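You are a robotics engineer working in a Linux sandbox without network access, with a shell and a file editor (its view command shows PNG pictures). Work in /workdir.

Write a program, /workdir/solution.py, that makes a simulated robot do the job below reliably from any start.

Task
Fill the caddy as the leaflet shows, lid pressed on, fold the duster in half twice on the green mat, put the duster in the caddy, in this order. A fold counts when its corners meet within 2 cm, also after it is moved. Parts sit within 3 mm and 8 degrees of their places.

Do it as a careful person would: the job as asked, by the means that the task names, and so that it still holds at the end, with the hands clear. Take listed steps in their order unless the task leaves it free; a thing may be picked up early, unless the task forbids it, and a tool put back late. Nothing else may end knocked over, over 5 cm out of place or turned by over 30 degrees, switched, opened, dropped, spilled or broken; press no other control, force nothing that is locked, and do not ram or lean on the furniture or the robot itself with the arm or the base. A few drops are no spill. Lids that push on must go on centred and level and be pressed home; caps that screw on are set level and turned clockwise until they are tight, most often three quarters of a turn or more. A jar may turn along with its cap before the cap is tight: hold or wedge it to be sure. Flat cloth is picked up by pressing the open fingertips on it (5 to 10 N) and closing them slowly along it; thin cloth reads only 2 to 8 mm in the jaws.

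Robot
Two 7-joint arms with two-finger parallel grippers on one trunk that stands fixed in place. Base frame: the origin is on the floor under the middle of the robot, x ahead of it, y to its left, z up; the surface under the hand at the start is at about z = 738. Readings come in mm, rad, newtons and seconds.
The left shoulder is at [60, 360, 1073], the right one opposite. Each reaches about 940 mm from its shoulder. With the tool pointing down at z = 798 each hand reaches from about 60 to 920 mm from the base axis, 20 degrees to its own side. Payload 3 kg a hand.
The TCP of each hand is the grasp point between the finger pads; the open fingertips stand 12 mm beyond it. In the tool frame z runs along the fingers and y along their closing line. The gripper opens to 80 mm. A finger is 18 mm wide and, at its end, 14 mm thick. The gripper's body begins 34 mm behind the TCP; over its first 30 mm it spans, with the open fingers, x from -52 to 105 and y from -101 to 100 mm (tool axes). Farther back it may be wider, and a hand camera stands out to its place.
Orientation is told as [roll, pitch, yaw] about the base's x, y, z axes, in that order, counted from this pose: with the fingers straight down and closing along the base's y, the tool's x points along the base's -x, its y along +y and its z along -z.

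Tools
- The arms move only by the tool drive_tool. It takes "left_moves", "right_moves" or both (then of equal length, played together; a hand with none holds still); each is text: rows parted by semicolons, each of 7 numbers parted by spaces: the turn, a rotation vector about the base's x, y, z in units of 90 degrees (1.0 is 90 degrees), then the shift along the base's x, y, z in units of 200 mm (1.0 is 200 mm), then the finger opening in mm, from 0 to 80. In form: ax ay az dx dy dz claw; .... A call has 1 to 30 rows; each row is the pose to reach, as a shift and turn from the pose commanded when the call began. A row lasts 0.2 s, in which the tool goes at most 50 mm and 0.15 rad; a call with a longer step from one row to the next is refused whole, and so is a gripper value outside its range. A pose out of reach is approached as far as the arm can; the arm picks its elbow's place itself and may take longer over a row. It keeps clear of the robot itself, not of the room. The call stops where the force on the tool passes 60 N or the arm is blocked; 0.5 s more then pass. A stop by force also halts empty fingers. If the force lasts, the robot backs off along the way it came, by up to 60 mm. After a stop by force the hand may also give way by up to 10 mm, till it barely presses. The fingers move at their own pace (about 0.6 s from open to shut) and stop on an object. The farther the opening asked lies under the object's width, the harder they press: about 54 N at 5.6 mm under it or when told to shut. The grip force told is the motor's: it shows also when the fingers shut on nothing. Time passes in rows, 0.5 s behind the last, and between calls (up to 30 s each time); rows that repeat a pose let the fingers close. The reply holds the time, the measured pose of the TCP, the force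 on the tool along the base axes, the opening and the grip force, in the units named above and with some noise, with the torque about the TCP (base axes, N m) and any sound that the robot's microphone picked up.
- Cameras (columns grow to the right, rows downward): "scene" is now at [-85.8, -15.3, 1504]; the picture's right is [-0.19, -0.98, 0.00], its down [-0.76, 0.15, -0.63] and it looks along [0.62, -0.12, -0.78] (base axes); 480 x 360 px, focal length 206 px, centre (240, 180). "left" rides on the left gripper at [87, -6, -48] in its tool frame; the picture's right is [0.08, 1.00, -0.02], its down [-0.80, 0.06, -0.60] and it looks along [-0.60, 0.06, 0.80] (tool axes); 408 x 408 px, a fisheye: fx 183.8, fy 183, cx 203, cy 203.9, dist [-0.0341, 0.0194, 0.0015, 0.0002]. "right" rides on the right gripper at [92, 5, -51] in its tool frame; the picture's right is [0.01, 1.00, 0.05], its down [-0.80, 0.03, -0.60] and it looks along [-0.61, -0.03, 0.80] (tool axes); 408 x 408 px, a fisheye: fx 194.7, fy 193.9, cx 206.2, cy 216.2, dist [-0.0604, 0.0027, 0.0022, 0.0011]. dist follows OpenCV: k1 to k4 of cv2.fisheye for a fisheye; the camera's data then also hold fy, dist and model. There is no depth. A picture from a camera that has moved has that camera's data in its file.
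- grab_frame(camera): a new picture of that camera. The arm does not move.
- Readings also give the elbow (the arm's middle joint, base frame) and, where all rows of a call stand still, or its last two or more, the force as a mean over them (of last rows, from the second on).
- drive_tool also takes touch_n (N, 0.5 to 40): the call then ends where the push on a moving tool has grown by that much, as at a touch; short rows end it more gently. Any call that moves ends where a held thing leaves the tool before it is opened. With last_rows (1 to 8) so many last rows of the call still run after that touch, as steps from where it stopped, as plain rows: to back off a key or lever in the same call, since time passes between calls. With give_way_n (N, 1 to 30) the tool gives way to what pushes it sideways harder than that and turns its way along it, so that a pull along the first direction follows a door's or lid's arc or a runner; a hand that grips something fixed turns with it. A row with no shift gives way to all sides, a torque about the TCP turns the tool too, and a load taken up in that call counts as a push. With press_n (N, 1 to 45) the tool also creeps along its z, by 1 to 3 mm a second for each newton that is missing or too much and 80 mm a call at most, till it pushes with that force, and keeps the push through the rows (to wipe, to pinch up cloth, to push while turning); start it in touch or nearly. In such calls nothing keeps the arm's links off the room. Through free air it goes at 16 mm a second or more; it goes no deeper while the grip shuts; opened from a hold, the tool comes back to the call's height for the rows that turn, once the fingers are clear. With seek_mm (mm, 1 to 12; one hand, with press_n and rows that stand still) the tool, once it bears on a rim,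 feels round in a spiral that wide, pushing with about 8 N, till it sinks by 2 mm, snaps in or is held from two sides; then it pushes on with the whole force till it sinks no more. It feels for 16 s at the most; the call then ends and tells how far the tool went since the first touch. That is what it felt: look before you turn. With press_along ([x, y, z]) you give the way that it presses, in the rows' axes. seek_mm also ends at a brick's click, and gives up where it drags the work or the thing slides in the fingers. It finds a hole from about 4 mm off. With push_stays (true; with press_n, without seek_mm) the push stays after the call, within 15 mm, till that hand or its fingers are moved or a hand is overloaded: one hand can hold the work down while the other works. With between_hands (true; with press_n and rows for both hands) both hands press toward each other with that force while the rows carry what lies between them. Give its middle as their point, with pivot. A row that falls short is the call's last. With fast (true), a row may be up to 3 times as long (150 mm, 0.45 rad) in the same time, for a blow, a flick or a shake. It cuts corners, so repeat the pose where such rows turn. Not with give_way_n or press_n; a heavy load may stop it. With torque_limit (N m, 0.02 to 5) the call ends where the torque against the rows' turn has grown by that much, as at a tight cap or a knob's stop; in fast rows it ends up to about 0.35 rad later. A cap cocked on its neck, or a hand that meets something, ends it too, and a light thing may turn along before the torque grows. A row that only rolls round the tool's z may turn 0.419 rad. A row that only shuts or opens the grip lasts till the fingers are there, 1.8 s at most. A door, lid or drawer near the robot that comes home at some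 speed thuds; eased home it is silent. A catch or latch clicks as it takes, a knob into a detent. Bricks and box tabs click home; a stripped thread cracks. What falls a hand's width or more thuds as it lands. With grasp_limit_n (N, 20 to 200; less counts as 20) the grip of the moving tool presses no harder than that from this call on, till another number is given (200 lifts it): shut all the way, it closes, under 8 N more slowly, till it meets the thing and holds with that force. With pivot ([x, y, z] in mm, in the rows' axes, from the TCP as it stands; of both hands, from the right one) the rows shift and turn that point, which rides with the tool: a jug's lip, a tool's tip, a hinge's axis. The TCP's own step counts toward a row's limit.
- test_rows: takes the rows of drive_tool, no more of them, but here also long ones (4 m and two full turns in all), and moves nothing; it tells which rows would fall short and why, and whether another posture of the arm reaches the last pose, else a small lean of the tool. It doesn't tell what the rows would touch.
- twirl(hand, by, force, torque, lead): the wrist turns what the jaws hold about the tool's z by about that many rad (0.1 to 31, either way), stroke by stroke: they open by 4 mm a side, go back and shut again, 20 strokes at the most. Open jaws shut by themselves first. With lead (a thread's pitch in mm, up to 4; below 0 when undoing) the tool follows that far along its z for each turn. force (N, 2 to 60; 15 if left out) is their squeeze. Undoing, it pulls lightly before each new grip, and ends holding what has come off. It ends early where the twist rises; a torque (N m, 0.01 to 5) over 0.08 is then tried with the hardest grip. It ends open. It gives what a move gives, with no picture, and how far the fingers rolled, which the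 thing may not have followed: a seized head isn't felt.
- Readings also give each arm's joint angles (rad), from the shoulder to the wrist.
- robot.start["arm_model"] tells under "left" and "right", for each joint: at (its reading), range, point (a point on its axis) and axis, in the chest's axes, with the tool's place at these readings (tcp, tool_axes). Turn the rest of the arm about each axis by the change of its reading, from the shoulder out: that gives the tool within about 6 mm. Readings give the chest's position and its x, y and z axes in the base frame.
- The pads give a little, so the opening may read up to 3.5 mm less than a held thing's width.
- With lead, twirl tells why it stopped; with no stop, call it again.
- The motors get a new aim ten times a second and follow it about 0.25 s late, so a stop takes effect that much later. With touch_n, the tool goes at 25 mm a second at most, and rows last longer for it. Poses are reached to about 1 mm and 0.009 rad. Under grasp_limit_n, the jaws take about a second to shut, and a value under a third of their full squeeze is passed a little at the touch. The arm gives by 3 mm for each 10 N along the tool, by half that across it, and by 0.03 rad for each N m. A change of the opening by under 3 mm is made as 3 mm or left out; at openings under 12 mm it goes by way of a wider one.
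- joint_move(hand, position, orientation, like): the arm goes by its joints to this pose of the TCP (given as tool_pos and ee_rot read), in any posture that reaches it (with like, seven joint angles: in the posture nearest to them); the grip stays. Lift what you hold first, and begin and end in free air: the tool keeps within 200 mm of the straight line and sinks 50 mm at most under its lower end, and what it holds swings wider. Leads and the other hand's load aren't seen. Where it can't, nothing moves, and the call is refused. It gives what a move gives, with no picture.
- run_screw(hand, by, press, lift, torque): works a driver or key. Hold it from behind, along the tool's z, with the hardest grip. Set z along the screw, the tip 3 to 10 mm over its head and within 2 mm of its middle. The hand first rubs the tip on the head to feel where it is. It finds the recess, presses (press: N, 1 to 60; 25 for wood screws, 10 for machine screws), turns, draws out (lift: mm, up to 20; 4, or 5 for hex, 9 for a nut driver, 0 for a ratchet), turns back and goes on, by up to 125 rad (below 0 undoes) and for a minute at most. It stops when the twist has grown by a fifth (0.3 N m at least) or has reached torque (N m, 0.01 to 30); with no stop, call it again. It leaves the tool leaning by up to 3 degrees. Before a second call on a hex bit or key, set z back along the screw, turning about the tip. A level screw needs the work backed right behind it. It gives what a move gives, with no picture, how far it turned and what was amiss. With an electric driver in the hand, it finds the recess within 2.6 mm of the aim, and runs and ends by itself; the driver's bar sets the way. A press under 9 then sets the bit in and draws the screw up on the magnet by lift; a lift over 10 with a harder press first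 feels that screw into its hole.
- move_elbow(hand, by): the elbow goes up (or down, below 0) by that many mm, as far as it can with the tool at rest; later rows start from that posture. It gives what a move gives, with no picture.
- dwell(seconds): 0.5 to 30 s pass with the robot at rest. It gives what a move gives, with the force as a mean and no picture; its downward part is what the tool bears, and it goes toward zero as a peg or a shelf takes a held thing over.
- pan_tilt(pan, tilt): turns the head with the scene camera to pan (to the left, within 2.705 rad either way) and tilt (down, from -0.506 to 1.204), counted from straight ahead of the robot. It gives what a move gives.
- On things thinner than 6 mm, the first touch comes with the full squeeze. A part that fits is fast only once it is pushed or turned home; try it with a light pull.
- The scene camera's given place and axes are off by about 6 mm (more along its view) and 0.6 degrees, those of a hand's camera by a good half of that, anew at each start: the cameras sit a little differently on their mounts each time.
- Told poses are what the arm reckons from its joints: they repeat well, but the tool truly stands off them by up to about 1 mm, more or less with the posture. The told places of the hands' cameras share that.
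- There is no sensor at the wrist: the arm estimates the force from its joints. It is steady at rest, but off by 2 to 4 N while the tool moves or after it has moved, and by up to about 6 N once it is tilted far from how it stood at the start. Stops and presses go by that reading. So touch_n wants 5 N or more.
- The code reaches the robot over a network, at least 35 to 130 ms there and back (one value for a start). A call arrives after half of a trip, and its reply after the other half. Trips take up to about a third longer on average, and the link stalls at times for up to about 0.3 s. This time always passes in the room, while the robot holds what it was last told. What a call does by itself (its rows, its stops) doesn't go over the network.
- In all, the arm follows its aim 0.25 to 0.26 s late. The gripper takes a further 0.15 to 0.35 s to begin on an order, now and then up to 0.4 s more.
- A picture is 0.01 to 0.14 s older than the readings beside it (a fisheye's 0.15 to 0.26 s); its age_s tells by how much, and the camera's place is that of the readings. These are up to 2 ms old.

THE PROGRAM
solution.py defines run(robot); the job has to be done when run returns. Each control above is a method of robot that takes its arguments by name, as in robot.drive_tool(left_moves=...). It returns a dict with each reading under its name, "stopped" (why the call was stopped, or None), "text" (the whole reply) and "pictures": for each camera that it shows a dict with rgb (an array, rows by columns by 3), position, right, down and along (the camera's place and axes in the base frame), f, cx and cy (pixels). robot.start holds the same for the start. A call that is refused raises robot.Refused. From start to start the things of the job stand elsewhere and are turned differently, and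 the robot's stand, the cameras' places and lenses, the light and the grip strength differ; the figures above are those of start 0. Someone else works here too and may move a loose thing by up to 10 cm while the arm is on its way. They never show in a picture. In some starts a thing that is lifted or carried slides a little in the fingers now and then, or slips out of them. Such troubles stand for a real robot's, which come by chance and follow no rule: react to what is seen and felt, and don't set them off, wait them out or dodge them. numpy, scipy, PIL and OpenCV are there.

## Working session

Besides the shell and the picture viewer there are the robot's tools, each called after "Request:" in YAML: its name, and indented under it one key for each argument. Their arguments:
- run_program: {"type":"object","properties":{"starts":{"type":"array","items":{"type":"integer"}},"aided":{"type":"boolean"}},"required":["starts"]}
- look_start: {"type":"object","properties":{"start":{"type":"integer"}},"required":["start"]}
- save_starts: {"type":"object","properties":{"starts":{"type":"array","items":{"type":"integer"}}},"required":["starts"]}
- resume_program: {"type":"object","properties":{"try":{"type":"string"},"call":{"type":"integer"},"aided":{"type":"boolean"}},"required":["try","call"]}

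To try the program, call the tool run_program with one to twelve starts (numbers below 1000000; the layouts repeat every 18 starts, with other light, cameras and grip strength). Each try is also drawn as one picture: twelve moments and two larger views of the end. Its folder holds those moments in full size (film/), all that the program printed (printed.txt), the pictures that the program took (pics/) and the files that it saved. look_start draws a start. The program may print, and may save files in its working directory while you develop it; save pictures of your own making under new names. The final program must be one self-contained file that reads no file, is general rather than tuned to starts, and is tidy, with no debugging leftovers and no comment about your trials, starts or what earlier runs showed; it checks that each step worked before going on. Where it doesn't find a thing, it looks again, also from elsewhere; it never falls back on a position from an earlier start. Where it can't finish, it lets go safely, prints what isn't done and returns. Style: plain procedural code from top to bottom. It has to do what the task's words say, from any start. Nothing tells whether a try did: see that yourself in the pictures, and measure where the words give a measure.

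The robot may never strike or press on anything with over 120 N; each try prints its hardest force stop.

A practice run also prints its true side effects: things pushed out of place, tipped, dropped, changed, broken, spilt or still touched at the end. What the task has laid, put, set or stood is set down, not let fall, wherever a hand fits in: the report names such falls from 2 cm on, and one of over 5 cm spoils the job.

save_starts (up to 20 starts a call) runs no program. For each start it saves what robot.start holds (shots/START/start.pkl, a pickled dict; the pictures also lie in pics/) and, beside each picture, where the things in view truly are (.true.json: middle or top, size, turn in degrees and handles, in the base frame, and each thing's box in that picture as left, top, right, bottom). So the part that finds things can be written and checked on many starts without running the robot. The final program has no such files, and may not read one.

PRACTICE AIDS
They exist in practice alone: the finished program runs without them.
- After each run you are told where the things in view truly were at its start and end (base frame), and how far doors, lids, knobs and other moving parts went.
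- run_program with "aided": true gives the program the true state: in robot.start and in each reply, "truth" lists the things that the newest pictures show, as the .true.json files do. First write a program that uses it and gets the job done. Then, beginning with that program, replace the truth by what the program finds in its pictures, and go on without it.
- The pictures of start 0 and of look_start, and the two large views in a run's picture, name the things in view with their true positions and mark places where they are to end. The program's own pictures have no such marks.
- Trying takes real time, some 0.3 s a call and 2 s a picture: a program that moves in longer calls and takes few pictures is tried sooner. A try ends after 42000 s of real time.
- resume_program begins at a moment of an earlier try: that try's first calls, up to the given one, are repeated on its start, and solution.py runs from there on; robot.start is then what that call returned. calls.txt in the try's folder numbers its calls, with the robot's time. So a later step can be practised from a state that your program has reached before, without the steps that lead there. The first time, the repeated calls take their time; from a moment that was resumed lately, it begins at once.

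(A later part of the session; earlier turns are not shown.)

Request:
run_program:
  starts: [3,4,5,6,7,9,12,13,14,15,16,17]
  aided: true

```text
start 3: the program ran to its end; ended at 30 s after 26 calls; force stops 0; side effects: none; picture: runs/034_start3/film.png
truly, at the start (base frame, mm): wax tin middle [849.0, 59.0, 763.0], turned 62.0 degrees; wax brush middle [763.0, 132.0, 752.0], turned 160.0 degrees; tin lid middle [697.0, -116.0, 748.0], turned 44.0 degrees; duster middle [610.0, 118.0, 758.0], its own corners [[712.0, 151.0, 743.0], [697.0, 80.0, 765.0], [496.0, 85.0, 743.0], [575.0, 209.0, 743.0]], 26% lying open; green mat top [758.0, -185.0, 742.0], turned -101.0 degrees; caddy top [640.0, -460.0, 748.0], turned -103.0 degrees; caddy middle [603.0, -451.0, 758.0], turned -103.0 degrees; waxing caddy leaflet middle [939.0, -279.0, 884.0], turned -98.0 degrees; ladder rung middle [561.0, -687.0, 847.0], turned -72.0 degrees; ladder rung middle [448.0, -668.0, 839.0], turned -101.0 degrees; ladder rung middle [504.0, -706.0, 847.0], turned -72.0 degrees
truly, at the end (base frame, mm): wax tin middle [849.0, 59.0, 763.0], turned 62.0 degrees; wax brush middle [763.0, 132.0, 752.0], turned 160.0 degrees; tin lid middle [697.0, -116.0, 748.0], turned 44.0 degrees; duster middle [610.0, 118.0, 758.0], its own corners [[712.0, 151.0, 743.0], [697.0, 80.0, 765.0], [496.0, 85.0, 743.0], [575.0, 209.0, 743.0]], 26% lying open; green mat top [758.0, -185.0, 742.0], turned -101.0 degrees; caddy top [640.0, -460.0, 748.0], turned -103.0 degrees; caddy middle [603.0, -451.0, 758.0], turned -103.0 degrees; ladder rung middle [448.0, -668.0, 839.0], turned -101.0 degrees; ladder rung middle [561.0, -687.0, 847.0], turned -72.0 degrees; ladder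 rung middle [504.0, -706.0, 847.0], turned -72.0 degrees; rung stand middle [504.0, -706.0, 757.0], turned 18.0 degrees

start 4: the program ran to its end; ended at 33 s after 26 calls; force stops 0; side effects: none; picture: runs/034_start4/film.png
truly, at the start (base frame, mm): wax tin middle [678.0, -187.0, 757.0], turned 179.0 degrees; wax brush middle [609.0, 47.0, 746.0], turned 157.0 degrees; tin lid middle [693.0, -3.0, 742.0], turned -31.0 degrees; duster middle [422.0, -33.0, 752.0], its own corners [[473.0, 18.0, 737.0], [527.0, -35.0, 750.0], [360.0, -32.0, 737.0], [348.0, 37.0, 737.0]], 25% lying open; green mat top [592.0, -269.0, 736.0], turned -104.0 degrees; caddy top [427.0, -528.0, 742.0], turned -84.0 degrees; caddy middle [389.0, -532.0, 752.0], turned -84.0 degrees; ladder rung middle [320.0, -753.0, 836.0], turned -104.0 degrees; ladder rung middle [375.0, -767.0, 836.0], turned -104.0 degrees; ladder rung middle [265.0, -740.0, 836.0], turned -104.0 degrees; waxing caddy leaflet middle [817.0, -337.0, 863.0], turned -104.0 degrees
truly, at the end (base frame, mm): wax tin middle [678.0, -187.0, 757.0], turned 179.0 degrees; wax brush middle [609.0, 47.0, 746.0], turned 157.0 degrees; tin lid middle [693.0, -3.0, 742.0], turned -31.0 degrees; duster middle [422.0, -33.0, 752.0], its own corners [[473.0, 18.0, 737.0], [527.0, -35.0, 750.0], [360.0, -32.0, 737.0], [348.0, 37.0, 737.0]], 25% lying open; green mat top [592.0, -269.0, 736.0], turned -104.0 degrees; caddy top [427.0, -528.0, 742.0], turned -84.0 degrees; caddy middle [389.0, -532.0, 752.0], turned -84.0 degrees; waxing caddy leaflet middle [817.0, -337.0, 863.0], turned -104.0 degrees

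start 5: the program crashed; ended at 5 s after 6 calls; force stops 0; side effects: none; picture: runs/034_start5/film.png
truly, at the start (base frame, mm): wax tin middle [673.0, 106.0, 755.0], turned 174.0 degrees; wax brush middle [559.0, 245.0, 743.0], turned -154.0 degrees; tin lid middle [783.0, 326.0, 740.0], turned 39.0 degrees; duster middle [474.0, 113.0, 750.0], its own corners [[538.0, 211.0, 735.0], [567.0, 152.0, 756.0], [413.0, 39.0, 735.0], [387.0, 166.0, 735.0]], 26% lying open; green mat top [782.0, 21.0, 734.0], turned -56.0 degrees; caddy top [898.0, -287.0, 740.0], turned -54.0 degrees
truly, at the end (base frame, mm): wax tin middle [673.0, 106.0, 755.0], turned 174.0 degrees; wax brush middle [559.0, 245.0, 743.0], turned -154.0 degrees; tin lid middle [783.0, 326.0, 740.0], turned 39.0 degrees; duster middle [474.0, 113.0, 750.0], its own corners [[538.0, 211.0, 735.0], [567.0, 152.0, 756.0], [413.0, 39.0, 735.0], [387.0, 166.0, 735.0]], 26% lying open; green mat top [782.0, 21.0, 734.0], turned -56.0 degrees; caddy top [898.0, -287.0, 740.0], turned -54.0 degrees
Traceback (most recent call last):
  File "solution.py", line 284, in run
    c = true('caddy'); a = DEV.truth['caddy']['yaw'] + 90
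  File "solution.py", line 271, in true
    def true(name, key='centre'): return np.array(DEV.truth[name][key], float)
                                                  ~~~~~~~~~^^^^^^
KeyError: 'caddy'

start 6: the program ran to its end; ended at 28 s after 26 calls; force stops 0; side effects: none; picture: runs/034_start6/film.png
truly, at the start (base frame, mm): wax tin middle [706.0, 62.0, 757.0], turned -147.0 degrees; wax brush middle [740.0, 178.0, 746.0], turned 3.0 degrees; tin lid middle [887.0, 116.0, 742.0], turned -8.0 degrees; duster middle [587.0, 98.0, 753.0], its own corners [[691.0, 126.0, 737.0], [692.0, 27.0, 737.0], [520.0, 129.0, 760.0], [506.0, 218.0, 739.0]], 31% lying open; green mat top [771.0, -138.0, 736.0], turned -96.0 degrees; caddy top [646.0, -425.0, 743.0], turned -79.0 degrees; caddy middle [611.0, -432.0, 752.0], turned -79.0 degrees; waxing caddy leaflet middle [921.0, -266.0, 868.0], turned -94.0 degrees
truly, at the end (base frame, mm): wax tin middle [706.0, 62.0, 757.0], turned -147.0 degrees; wax brush middle [740.0, 178.0, 746.0], turned 3.0 degrees; tin lid middle [887.0, 116.0, 742.0], turned -8.0 degrees; duster middle [587.0, 98.0, 753.0], its own corners [[691.0, 126.0, 737.0], [692.0, 27.0, 737.0], [520.0, 129.0, 760.0], [506.0, 218.0, 739.0]], 31% lying open; green mat top [771.0, -138.0, 736.0], turned -96.0 degrees; caddy top [646.0, -425.0, 743.0], turned -79.0 degrees; caddy middle [611.0, -432.0, 752.0], turned -79.0 degrees; ladder rung middle [513.0, -650.0, 836.0], turned -96.0 degrees; ladder rung middle [569.0, -656.0, 836.0], turned -96.0 degrees; ladder rung middle [625.0, -661.0, 836.0], turned -96.0 degrees; rung stand middle [569.0, -656.0, 751.0], turned -6.0 degrees

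start 7: the program ran to its end; ended at 31 s after 26 calls; force stops 0; side effects: none; picture: runs/034_start7/film.png
truly, at the start (base frame, mm): wax tin middle [528.0, 79.0, 754.0], turned 141.0 degrees; wax brush middle [574.0, 293.0, 744.0], turned 172.0 degrees; tin lid middle [811.0, 321.0, 740.0], turned 24.0 degrees; duster middle [414.0, 208.0, 752.0], its own corners [[457.0, 262.0, 736.0], [508.0, 205.0, 748.0], [330.0, 180.0, 736.0], [374.0, 290.0, 736.0]], 22% lying open; green mat top [635.0, -18.0, 735.0], turned -89.0 degrees; caddy top [571.0, -303.0, 741.0], turned -83.0 degrees; waxing caddy leaflet middle [806.0, -32.0, 860.0], turned -94.0 degrees; caddy middle [536.0, -307.0, 749.0], turned -83.0 degrees
truly, at the end (base frame, mm): wax tin middle [528.0, 79.0, 754.0], turned 141.0 degrees; wax brush middle [574.0, 293.0, 744.0], turned 172.0 degrees; tin lid middle [811.0, 321.0, 740.0], turned 24.0 degrees; duster middle [414.0, 208.0, 752.0], its own corners [[457.0, 262.0, 736.0], [508.0, 205.0, 748.0], [330.0, 180.0, 736.0], [374.0, 290.0, 736.0]], 22% lying open; green mat top [635.0, -18.0, 735.0], turned -89.0 degrees; caddy top [571.0, -303.0, 741.0], turned -83.0 degrees; ladder rung middle [432.0, -555.0, 838.0], turned -89.0 degrees; ladder rung middle [490.0, -554.0, 838.0], turned -89.0 degrees; caddy middle [536.0, -307.0, 749.0], turned -83.0 degrees; ladder rung middle [548.0, -553.0, 838.0], turned -89.0 degrees; rung stand middle [490.0, -554.0, 749.0], turned 1.0 degrees; waxing caddy leaflet middle [806.0, -32.0, 860.0], turned -94.0 degrees

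start 9: the program crashed; ended at 5 s after 6 calls; force stops 0; side effects: none; picture: runs/034_start9/film.png
truly, at the start (base frame, mm): wax tin middle [799.0, 218.0, 771.0], turned 64.0 degrees; wax brush middle [712.0, 328.0, 761.0], turned 12.0 degrees; tin lid middle [919.0, 406.0, 757.0], turned 69.0 degrees; duster middle [577.0, 325.0, 770.0], its own corners [[663.0, 383.0, 753.0], [667.0, 296.0, 763.0], [507.0, 305.0, 753.0], [541.0, 417.0, 753.0]], 24% lying open; green mat top [793.0, 21.0, 752.0], turned -86.0 degrees; caddy top [739.0, -258.0, 758.0], turned -78.0 degrees; caddy middle [706.0, -266.0, 766.0], turned -78.0 degrees
truly, at the end (base frame, mm): wax tin middle [799.0, 218.0, 771.0], turned 64.0 degrees; wax brush middle [712.0, 328.0, 761.0], turned 12.0 degrees; tin lid middle [919.0, 406.0, 757.0], turned 69.0 degrees; duster middle [577.0, 325.0, 770.0], its own corners [[663.0, 383.0, 753.0], [667.0, 296.0, 763.0], [507.0, 305.0, 753.0], [541.0, 417.0, 753.0]], 24% lying open; green mat top [793.0, 21.0, 752.0], turned -86.0 degrees; caddy top [739.0, -258.0, 758.0], turned -78.0 degrees; ladder rung middle [614.0, -526.0, 863.0], turned -86.0 degrees; ladder rung middle [677.0, -522.0, 863.0], turned -86.0 degrees; ladder rung middle [739.0, -518.0, 863.0], turned -86.0 degrees; caddy middle [706.0, -266.0, 766.0], turned -78.0 degrees; rung stand middle [677.0, -522.0, 768.0], turned 4.0 degrees
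Traceback (most recent call last):
  File "solution.py", line 285, in run
    l = true('waxing caddy leaflet'); b = DEV.truth['waxing caddy leaflet']['yaw'] + 90
  File "solution.py", line 271, in true
    def true(name, key='centre'): return np.array(DEV.truth[name][key], float)
                                                  ~~~~~~~~~^^^^^^
KeyError: 'waxing caddy leaflet'

start 12: the program ran to its end; ended at 29 s after 26 calls; force stops 0; side effects: none; picture: runs/034_start12/film.png
truly, at the start (base frame, mm): wax tin middle [888.0, 204.0, 760.0], turned 60.0 degrees; wax brush middle [621.0, 274.0, 750.0], turned 11.0 degrees; tin lid middle [775.0, 309.0, 746.0], turned 46.0 degrees; duster middle [476.0, 214.0, 761.0], its own corners [[521.0, 299.0, 745.0], [576.0, 223.0, 747.0], [407.0, 204.0, 741.0], [427.0, 289.0, 741.0]], 23% lying open; green mat top [694.0, -35.0, 741.0], turned -88.0 degrees; caddy top [596.0, -336.0, 746.0], turned -93.0 degrees; caddy middle [560.0, -334.0, 755.0], turned -93.0 degrees; waxing caddy leaflet middle [856.0, -145.0, 869.0], turned -95.0 degrees
truly, at the end (base frame, mm): wax tin middle [888.0, 204.0, 760.0], turned 60.0 degrees; wax brush middle [621.0, 274.0, 750.0], turned 11.0 degrees; tin lid middle [775.0, 309.0, 746.0], turned 46.0 degrees; duster middle [476.0, 214.0, 761.0], its own corners [[521.0, 299.0, 745.0], [576.0, 223.0, 747.0], [407.0, 204.0, 741.0], [427.0, 289.0, 741.0]], 23% lying open; green mat top [694.0, -35.0, 741.0], turned -88.0 degrees; caddy top [596.0, -336.0, 746.0], turned -93.0 degrees; caddy middle [560.0, -334.0, 755.0], turned -93.0 degrees; ladder rung middle [500.0, -577.0, 850.0], turned -88.0 degrees; ladder rung middle [562.0, -575.0, 850.0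], turned -88.0 degrees; ladder rung middle [624.0, -572.0, 850.0], turned -88.0 degrees; rung stand middle [562.0, -575.0, 756.0], turned 2.0 degrees

start 13: the program crashed; ended at 4 s after 6 calls; force stops 0; side effects: none; picture: runs/034_start13/film.png
truly, at the start (base frame, mm): wax tin middle [543.0, -93.0, 765.0], turned -13.0 degrees; wax brush middle [731.0, 134.0, 754.0], turned 161.0 degrees; tin lid middle [926.0, 189.0, 751.0], turned -145.0 degrees; duster middle [568.0, 167.0, 764.0], its own corners [[636.0, 223.0, 746.0], [651.0, 135.0, 749.0], [543.0, 186.0, 793.0], [555.0, 267.0, 746.0]], 21% lying open; green mat top [733.0, -182.0, 745.0], turned -100.0 degrees; caddy top [588.0, -450.0, 751.0], turned -93.0 degrees; caddy middle [553.0, -448.0, 760.0], turned -93.0 degrees
truly, at the end (base frame, mm): wax tin middle [543.0, -93.0, 765.0], turned -13.0 degrees; wax brush middle [731.0, 134.0, 754.0], turned 161.0 degrees; tin lid middle [926.0, 189.0, 751.0], turned -145.0 degrees; duster middle [568.0, 167.0, 764.0], its own corners [[636.0, 223.0, 746.0], [651.0, 135.0, 749.0], [543.0, 186.0, 793.0], [555.0, 267.0, 746.0]], 21% lying open; green mat top [733.0, -182.0, 745.0], turned -100.0 degrees; caddy top [588.0, -450.0, 751.0], turned -93.0 degrees; caddy middle [553.0, -448.0, 760.0], turned -93.0 degrees; ladder rung middle [430.0, -672.0, 852.0], turned -100.0 degrees; ladder rung middle [490.0, -682.0, 852.0], turned -100.0 degrees; ladder rung middle [550.0, -693.0, 852.0], turned -100.0 degrees; rung stand middle [490.0, -682.0, 760.0], turned -10.0 degrees
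Traceback (most recent call last):
  File "solution.py", line 285, in run
    l = true('waxing caddy leaflet'); b = DEV.truth['waxing caddy leaflet']['yaw'] + 90
  File "solution.py", line 271, in true
    def true(name, key='centre'): return np.array(DEV.truth[name][key], float)
                                                  ~~~~~~~~~^^^^^^
KeyError: 'waxing caddy leaflet'

start 14: the program ran to its end; ended at 27 s after 26 calls; force stops 0; side effects: none; picture: runs/034_start14/film.png
truly, at the start (base frame, mm): wax tin middle [853.0, 136.0, 765.0], turned -134.0 degrees; wax brush middle [661.0, 111.0, 755.0], turned -1.0 degrees; tin lid middle [748.0, 190.0, 751.0], turned 10.0 degrees; duster middle [523.0, 129.0, 766.0], its own corners [[612.0, 175.0, 747.0], [607.0, 85.0, 757.0], [452.0, 141.0, 747.0], [495.0, 217.0, 747.0]], 21% lying open; green mat top [669.0, -206.0, 746.0], turned -100.0 degrees; caddy top [514.0, -472.0, 752.0], turned -96.0 degrees; caddy middle [480.0, -468.0, 760.0], turned -96.0 degrees; waxing caddy leaflet middle [809.0, -162.0, 881.0], turned -92.0 degrees
truly, at the end (base frame, mm): wax tin middle [853.0, 136.0, 765.0], turned -134.0 degrees; wax brush middle [661.0, 111.0, 755.0], turned -1.0 degrees; tin lid middle [748.0, 190.0, 751.0], turned 10.0 degrees; duster middle [523.0, 129.0, 766.0], its own corners [[612.0, 175.0, 747.0], [607.0, 85.0, 757.0], [452.0, 141.0, 747.0], [495.0, 217.0, 747.0]], 21% lying open; green mat top [669.0, -206.0, 746.0], turned -100.0 degrees; caddy top [514.0, -472.0, 752.0], turned -96.0 degrees; caddy middle [480.0, -468.0, 760.0], turned -96.0 degrees; waxing caddy leaflet middle [809.0, -162.0, 881.0], turned -92.0 degrees; ladder rung middle [367.0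, -696.0, 855.0], turned -100.0 degrees; ladder rung middle [428.0, -707.0, 855.0], turned -100.0 degrees; ladder rung middle [488.0, -717.0, 855.0], turned -100.0 degrees; rung stand middle [428.0, -707.0, 761.0], turned -10.0 degrees

start 15: the program crashed; ended at 4 s after 6 calls; force stops 0; side effects: none; picture: runs/034_start15/film.png
truly, at the start (base frame, mm): wax tin middle [682.0, 60.0, 761.0], turned 41.0 degrees; wax brush middle [565.0, 227.0, 750.0], turned -157.0 degrees; tin lid middle [772.0, 384.0, 746.0], turned -57.0 degrees; duster middle [459.0, 109.0, 756.0], its own corners [[508.0, 204.0, 742.0], [549.0, 133.0, 751.0], [396.0, 77.0, 742.0], [348.0, 111.0, 742.0]], 25% lying open; green mat top [781.0, -5.0, 741.0], turned -58.0 degrees; caddy top [856.0, -287.0, 747.0], turned -41.0 degrees; caddy middle [832.0, -314.0, 756.0], turned -41.0 degrees
truly, at the end (base frame, mm): wax tin middle [682.0, 60.0, 761.0], turned 41.0 degrees; wax brush middle [565.0, 227.0, 750.0], turned -157.0 degrees; tin lid middle [772.0, 384.0, 746.0], turned -57.0 degrees; duster middle [459.0, 109.0, 756.0], its own corners [[508.0, 204.0, 742.0], [549.0, 133.0, 751.0], [396.0, 77.0, 742.0], [348.0, 111.0, 742.0]], 25% lying open; green mat top [781.0, -5.0, 741.0], turned -58.0 degrees; caddy top [856.0, -287.0, 747.0], turned -41.0 degrees
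Traceback (most recent call last):
  File "solution.py", line 285, in run
    l = true('waxing caddy leaflet'); b = DEV.truth['waxing caddy leaflet']['yaw'] + 90
  File "solution.py", line 271, in true
    def true(name, key='centre'): return np.array(DEV.truth[name][key], float)
                                                  ~~~~~~~~~^^^^^^
KeyError: 'waxing caddy leaflet'

start 16: the program ran to its end; ended at 28 s after 26 calls; force stops 0; side effects: none; picture: runs/034_start16/film.png
truly, at the start (base frame, mm): wax tin middle [648.0, -63.0, 757.0], turned 142.0 degrees; wax brush middle [678.0, 169.0, 746.0], turned 164.0 degrees; tin lid middle [698.0, 20.0, 742.0], turned 146.0 degrees; duster middle [543.0, 117.0, 754.0], its own corners [[642.0, 167.0, 738.0], [638.0, 95.0, 751.0], [471.0, 103.0, 737.0], [520.0, 213.0, 737.0]], 24% lying open; green mat top [698.0, -147.0, 736.0], turned -97.0 degrees; caddy top [574.0, -455.0, 742.0], turned -106.0 degrees; caddy middle [538.0, -444.0, 752.0], turned -106.0 degrees; waxing caddy leaflet middle [910.0, -160.0, 861.0], turned -97.0 degrees
truly, at the end (base frame, mm): wax tin middle [577.0, -124.0, 757.0], turned 143.0 degrees; wax brush middle [678.0, 169.0, 746.0], turned 164.0 degrees; tin lid middle [698.0, 20.0, 742.0], turned 146.0 degrees; duster middle [543.0, 117.0, 754.0], its own corners [[642.0, 167.0, 738.0], [638.0, 95.0, 751.0], [471.0, 103.0, 737.0], [520.0, 213.0, 737.0]], 24% lying open; green mat top [698.0, -147.0, 736.0], turned -97.0 degrees; caddy top [574.0, -455.0, 742.0], turned -106.0 degrees; caddy middle [538.0, -444.0, 752.0], turned -106.0 degrees; ladder rung middle [495.0, -675.0, 835.0], turned -85.0 degrees; ladder rung middle [439.0, -681.0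, 835.0], turned -85.0 degrees; ladder rung middle [383.0, -686.0, 835.0], turned -85.0 degrees; rung stand middle [439.0, -681.0, 750.0], turned 5.0 degrees

start 17: the program ran to its end; ended at 30 s after 26 calls; force stops 0; side effects: none; picture: runs/034_start17/film.png
truly, at the start (base frame, mm): wax tin middle [659.0, 151.0, 763.0], turned -3.0 degrees; wax brush middle [672.0, 280.0, 753.0], turned 13.0 degrees; tin lid middle [737.0, 314.0, 749.0], turned -15.0 degrees; duster middle [529.0, 208.0, 762.0], its own corners [[579.0, 246.0, 745.0], [627.0, 206.0, 759.0], [450.0, 179.0, 745.0], [446.0, 217.0, 745.0]], 24% lying open; green mat top [760.0, -25.0, 744.0], turned -85.0 degrees; caddy top [681.0, -349.0, 750.0], turned -101.0 degrees; caddy middle [647.0, -343.0, 758.0], turned -101.0 degrees; waxing caddy leaflet middle [960.0, 8.0, 880.0], turned -87.0 degrees
truly, at the end (base frame, mm): wax tin middle [659.0, 151.0, 763.0], turned -3.0 degrees; wax brush middle [672.0, 280.0, 753.0], turned 13.0 degrees; tin lid middle [737.0, 314.0, 749.0], turned -15.0 degrees; duster middle [529.0, 208.0, 762.0], its own corners [[579.0, 246.0, 745.0], [627.0, 206.0, 759.0], [450.0, 179.0, 745.0], [446.0, 217.0, 745.0]], 24% lying open; green mat top [760.0, -25.0, 744.0], turned -85.0 degrees; caddy top [681.0, -349.0, 750.0], turned -101.0 degrees; caddy middle [647.0, -343.0, 758.0], turned -101.0 degrees; ladder rung middle [598.0, -575.0, 843.0], turned -85.0 degrees; ladder rung middle [654.0, -571.0, 843.0], turned -85.0 degrees; ladder rung middle [709.0, -566.0, 843.0], turned -85.0 degrees; rung stand middle [654.0, -571.0, 758.0], turned 5.0 degrees
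```

```bash
cd /workdir && ls && ls src dev && cat src/a_head.py src/b_motion.py src/c_vision.py dev/hooks.py dev/build.sh
```

```text
__pycache__
dev
pics
runs
shots
solution.py
src
start0
tmp
dev:
base0.py
build.sh
crop.py
hooks.py
sheet.py
vis.py
x_collect.py

src:
a_head.py
b_motion.py
c_vision.py
"""Fill the waxing caddy, fold the duster in half twice and lay it in the caddy.

Lengths are in mm, angles in degrees and places in the base frame.
"""
from types import SimpleNamespace

import cv2
import numpy as np
from scipy import ndimage
from scipy.optimize import least_squares
from scipy.spatial import cKDTree
from scipy.spatial.transform import Rotation

HANDS = ("left", "right")
SIDE = {"left": 1, "right": -1}
SHOULDER = {hand: np.array([60.0, 360.0 * SIDE[hand], 1073.0]) for hand in HANDS}
TOOL_DOWN = np.diag([-1.0, 1.0, -1.0])
UP = np.array([0.0, 0.0, 1.0])
TIP = 12.0  # fingertips beyond the TCP

job = SimpleNamespace()  # the robot, its last readings and what has been found


class Unfinished(Exception):
    """A step could not be done."""


# ---------------------------------------------------------------- geometry

def unit(vector):
    return vector / max(np.linalg.norm(vector), 1e-9)


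def heading(angle):
    """The level unit vector at this bearing."""
    return np.array([np.cos(np.radians(angle)), np.sin(np.radians(angle)), 0.0])


def bearing(vector):
    return np.degrees(np.arctan2(vector[1], vector[0]))


def wrap(angle):
    return (angle + 180.0) % 360.0 - 180.0


def apart(a, b):
    """Level distance of two places."""
    return float(np.hypot(a[0] - b[0], a[1] - b[1]))


def above(place, height):
    """The point at this height over the mat."""
    return np.array([place[0], place[1], job.table + height])


def turned(axis, angle):
    return Rotation.from_rotvec(np.radians(angle) * unit(axis)).as_matrix()


def facing(yaw, pitch=0.0, roll=0.0):
    """Tool axes; the hand camera looks along yaw, and a positive pitch raises it."""
    return Rotation.from_euler("xyz", [roll, pitch, yaw], degrees=True).as_matrix() @ TOOL_DOWN


def tilt_and_yaw(hand, point, axes):
    """Split tool axes into a level rotation vector and a yaw within the wrist's range."""
    swing = np.cross(-UP, axes[:, 2])
    tilt = unit(swing) * np.arctan2(np.linalg.norm(swing), -axes[2, 2])
    yaw = bearing(Rotation.from_rotvec(-tilt).apply(-axes[:, 0]))
    middle = bearing(point - SHOULDER[hand]) - 45 * SIDE[hand]
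    return tilt, middle + wrap(yaw - middle)


def wrist_twist(hand, point, axes):
    """How far the last joint stands from the middle of its range."""
    middle = bearing(point - SHOULDER[hand]) - 45 * SIDE[hand]
    return tilt_and_yaw(hand, point, axes)[1] - middle


def reach_left(hand, point, axes):
    """Reach to spare at this pose; below zero the arm can't take it."""
    to_wrist = point - 207 * axes[:, 2] - SHOULDER[hand]
    along = to_wrist @ axes[:, 2]
    stretch = np.hypot(along, np.linalg.norm(to_wrist - along * axes[:, 2]) - 88)
    return min(700 - stretch, stretch - 255, 2 * (140 - abs(wrist_twist(hand, point, axes))))


# ---------------------------------------------------------------- motion

def position(hand):
    return np.array(job.readings[hand + "_tool_pos"], float)


def tool_axes(hand):
    return Rotation.from_euler("xyz", job.readings[hand + "_ee_rot"]).as_matrix() @ TOOL_DOWN


def force(hand):
    return np.array(job.readings[hand + "_wrist_force"], float)


def opening(hand):
    return float(job.readings[hand + "_grip_width"])


def drive(poses, **options):
    """Play {hand: [(point, axes, grip), ...]}, one pose a row; tell why it stopped early."""
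    for first in range(0, len(next(iter(poses.values()))), 30):
        moves = {}
        for hand, rows in poses.items():
            texts = []
            for point, axes, grip in rows[first:first + 30]:
                turn = Rotation.from_matrix(axes @ tool_axes(hand).T).as_rotvec() / (np.pi / 2)
                row = [*turn, *((point - position(hand)) / 200), grip]
                texts.append(" ".join(f"{value:.5f}" for value in row))
                job.grip[hand] = grip
            moves[hand + "_moves"] = "; ".join(texts)
        job.readings.update(job.robot.drive_tool(**moves, **options))
        if job.readings["stopped"]:
            break
    return job.readings["stopped"]


def move(*stops, step=35.0, hold=0, grip=None, **options):
    """Go through stops, each {hand: (point, axes)}, along straight lines."""
    poses = {hand: [] for hand in stops[0]}
    last = {hand: (position(hand), *tilt_and_yaw(hand, position(hand), tool_axes(hand))) for hand in poses}
    for stop in stops:
        goal = {hand: (point, *tilt_and_yaw(hand, point, axes)) for hand, (point, axes) in stop.items()}
        count = 1
        for hand in poses:
            shift, tilt, yaw = (np.linalg.norm(new - old) for new, old in zip(goal[hand], last[hand]))
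            count = max(count, int(np.ceil(max(shift / step, (tilt + np.radians(yaw)) / 0.125))))
        for hand in poses:
            for share in np.arange(1, count + 1) / count:
                point, tilt, yaw = (old + share * (new - old) for new, old in zip(goal[hand], last[hand]))
                axes = Rotation.from_rotvec(tilt).as_matrix() @ facing(yaw)
                poses[hand].append((point, axes, job.grip[hand] if grip is None else grip))
        last = goal
    return drive({hand: rows + rows[-1:] * hold for hand, rows in poses.items()}, **options)


def go(hand, point, axes=None, **options):
    return move({hand: (point, tool_axes(hand) if axes is None else axes)}, **options)


def go_exactly(hand, point, axes):
    """Go to a pose and take out what is left of the error."""
    stopped = go(hand, point, axes, hold=1, step=25)
    if not stopped and np.linalg.norm(position(hand) - point) > 0.4:
        stopped = go(hand, point, axes, hold=1)
    return stopped


def shift(hands, offset, **options):
    return move({hand: (position(hand) + offset, tool_axes(hand)) for hand in hands}, **options)


def work_fingers(hands, grips, **options):
    """Stand still while the fingers go through these openings."""
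    return drive({hand: [(position(hand), tool_axes(hand), grip) for grip in grips] for hand in hands}, **options)


def travel(hand, point, axes, height, **options):
    """Rise to at least this height, go across and come down on a pose."""
    start = position(hand)
    level = job.table + height
    stops = [(np.append(start[:2], level), tool_axes(hand))] if start[2] < level - 5 else []
    if point[2] < level - 5:
        stops.append((np.append(point[:2], level), axes))
    return move(*({hand: stop} for stop in stops + [(point, axes)]), **options)


def touch_down(hand, depth, push=6):
    """Lower the tool until it bears on something; tell whether it did."""
    return bool(go(hand, position(hand) - depth * UP, step=max(3.0, depth / 29), touch_n=push))


# ---------------------------------------------------------------- pictures

def take_picture(camera):
    """A picture with its camera's place and axes as arrays."""
    picture = dict(job.robot.grab_frame(camera=camera)["pictures"][camera])
    picture["place"] = np.array(picture["position"], float)
    picture["axes"] = np.array([picture["right"], picture["down"], picture["along"]], float)
    if camera in HANDS:
        picture["place"] += tool_axes(camera) @ job.camera_offset[camera]
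        picture["tool"] = (position(camera), tool_axes(camera), opening(camera))
    return picture


def project(picture, points):
    """Pixels (column, row) of points."""
    local = (points - picture["place"]) @ picture["axes"].T
    if picture.get("model") == "fisheye":
        radius = np.hypot(local[..., 0], local[..., 1]) + 1e-9
        angle = np.minimum(np.arctan2(radius, local[..., 2]), 1.5)
        scale = angle * np.polyval([*picture["dist"][::-1], 1.0], angle ** 2) / radius
    else:
        scale = 1 / np.maximum(local[..., 2], 1e-3)
    focal = np.array([picture["f"], picture.get("fy", picture["f"])])
    return local[..., :2] * scale[..., None] * focal + [picture["cx"], picture["cy"]]


def level_grid(centre, half, cell):
    """A square of level points round centre; the first index runs along x, the second along y."""
    steps = np.arange(-round(half / cell), round(half / cell) + 1) * cell
    x, y = np.meshgrid(centre[0] + steps, centre[1] + steps, indexing="ij")
    return np.stack([x, y, np.full_like(x, centre[2])], -1)


def sample(picture, points, image=None):
    """What the picture, or an image of its size, shows at a grid of points."""
    pixels = project(picture, points).astype(np.float32)
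    image = picture["rgb"] if image is None else image
    return cv2.remap(image.astype(np.float32), pixels[..., 0], pixels[..., 1], cv2.INTER_LINEAR)


def find_circle(picture, near, radii, within):
    """Centre, radius and clearness (0 to 1) of the best level circle at the height of near."""
    cell = 0.5
    grid = level_grid(near, within + radii[1] + 4, cell)
    view = cv2.GaussianBlur(np.log(sample(picture, grid) + 12), (0, 0), 1.5)
    slope = np.gradient(view, axis=0) + 1j * np.gradient(view, axis=1)
    edges = (slope ** 2).sum(-1) / ((np.abs(slope) ** 2).sum(-1) + 0.03 ** 2)
    allowed = np.linalg.norm(grid - near, axis=-1) <= within
    offsets = level_grid(np.zeros(3), radii[1] + 3, cell) @ [1, 1j, 0]
    best = (near, 0.0, 0.0)
    for radius in np.arange(radii[0], radii[1], cell):
        ring = np.exp(-((np.abs(offsets) - radius) / 0.7) ** 2)
        ring = ring / ring.sum() * np.exp(2j * np.angle(offsets))
        score = allowed * sum(cv2.filter2D(part(edges).astype(np.float32), -1, part(ring).astype(np.float32))
                              for part in (np.real, np.imag))
        if score.max() > best[2]:
            i, j = np.unravel_index(score.argmax(), score.shape)
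            weight = np.maximum(score[i - 2:i + 3, j - 2:j + 3] - 0.85 * score.max(), 0)[..., None]
            best = ((grid[i - 2:i + 3, j - 2:j + 3] * weight).sum((0, 1)) / weight.sum(), radius, score.max())
    return best


# ---- development hooks
import pickle, time, sys
DEV = SimpleNamespace(n=0, truth={}, tag='', t0=time.time(), log=open('log.txt', 'w'), keep=True)
def log(*a):
    txt = ' '.join(np.array2string(x, precision=1, suppress_small=True, separator=',', max_line_width=999).replace('\n', '').replace(' ', '') if isinstance(x, np.ndarray) else ('%.2f' % x if isinstance(x, (float, np.floating)) else str(x)) for x in a)
    DEV.log.write('[%d %.0f] %s\n' % (DEV.calls, job.readings['time_s'], txt)); DEV.log.flush()
def note_truth(r):
    tr = r.get('truth') or []
    if isinstance(tr, dict): tr = tr['things']
    for t in tr: DEV.truth[t['name'] + ('_top' if 'top' in t else '')] = t
class Spy:
    def __init__(s, robot):
        s.r = robot; s.start = robot.start; s.Refused = robot.Refused; note_truth(robot.start); DEV.calls = 0
    def __getattr__(s, name):
        def call(**k):
            r = getattr(s.r, name)(**k); DEV.calls += 1; note_truth(r); DEV.last = r
            if r.get('stopped') and 'as much as was asked' not in r['stopped']: log('STOP', sys._getframe(3).f_code.co_name, r['stopped'][:110])
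            if 'sound' in r or 'microphone' in r.get('text', ''): log('SOUND', r.get('sound') or [l for l in r['text'].split('\n') if 'microphone' in l])
            return r
        return call
_take_picture = take_picture
def take_picture(camera):
    p = _take_picture(camera); DEV.n += 1
    if DEV.keep:
        d = dict(p); d['truth'] = DEV.last.get('truth'); d['table'] = getattr(job, 'table', None); d['tools'] = {h: (position(h), tool_axes(h), opening(h)) for h in HANDS}
        pickle.dump(d, open('snap_%03d_%s_%s.pkl' % (DEV.n, camera, DEV.tag or sys._getframe(1).f_code.co_name), 'wb'))
    return p
def snap(camera, tag):
    DEV.tag = tag; p = take_picture(camera); DEV.tag = ''; return p
def true(name, key='centre'): return np.array(DEV.truth[name][key], float)
def dev_begin(robot):
    job.robot = Spy(robot); job.readings = dict(robot.start)
    if 'left_tool_pos' not in job.readings: job.readings.update(robot.dwell(seconds=0.5))
    job.grip = {h: opening(h) if job.readings[h + '_gripper_force'] < 5 else 0 for h in HANDS}
    job.camera_offset = {h: np.zeros(3) for h in HANDS}
#!/bin/bash
# build.sh [experiment]  : dev build with hooks; no argument: final build
cd /workdir
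if [ -z "$1" ]; then cat src/*.py > solution.py; else cat src/*.py dev/hooks.py "$@" > solution.py; fi
python -m py_compile solution.py && python -m pyflakes solution.py 2>/dev/null | head
```

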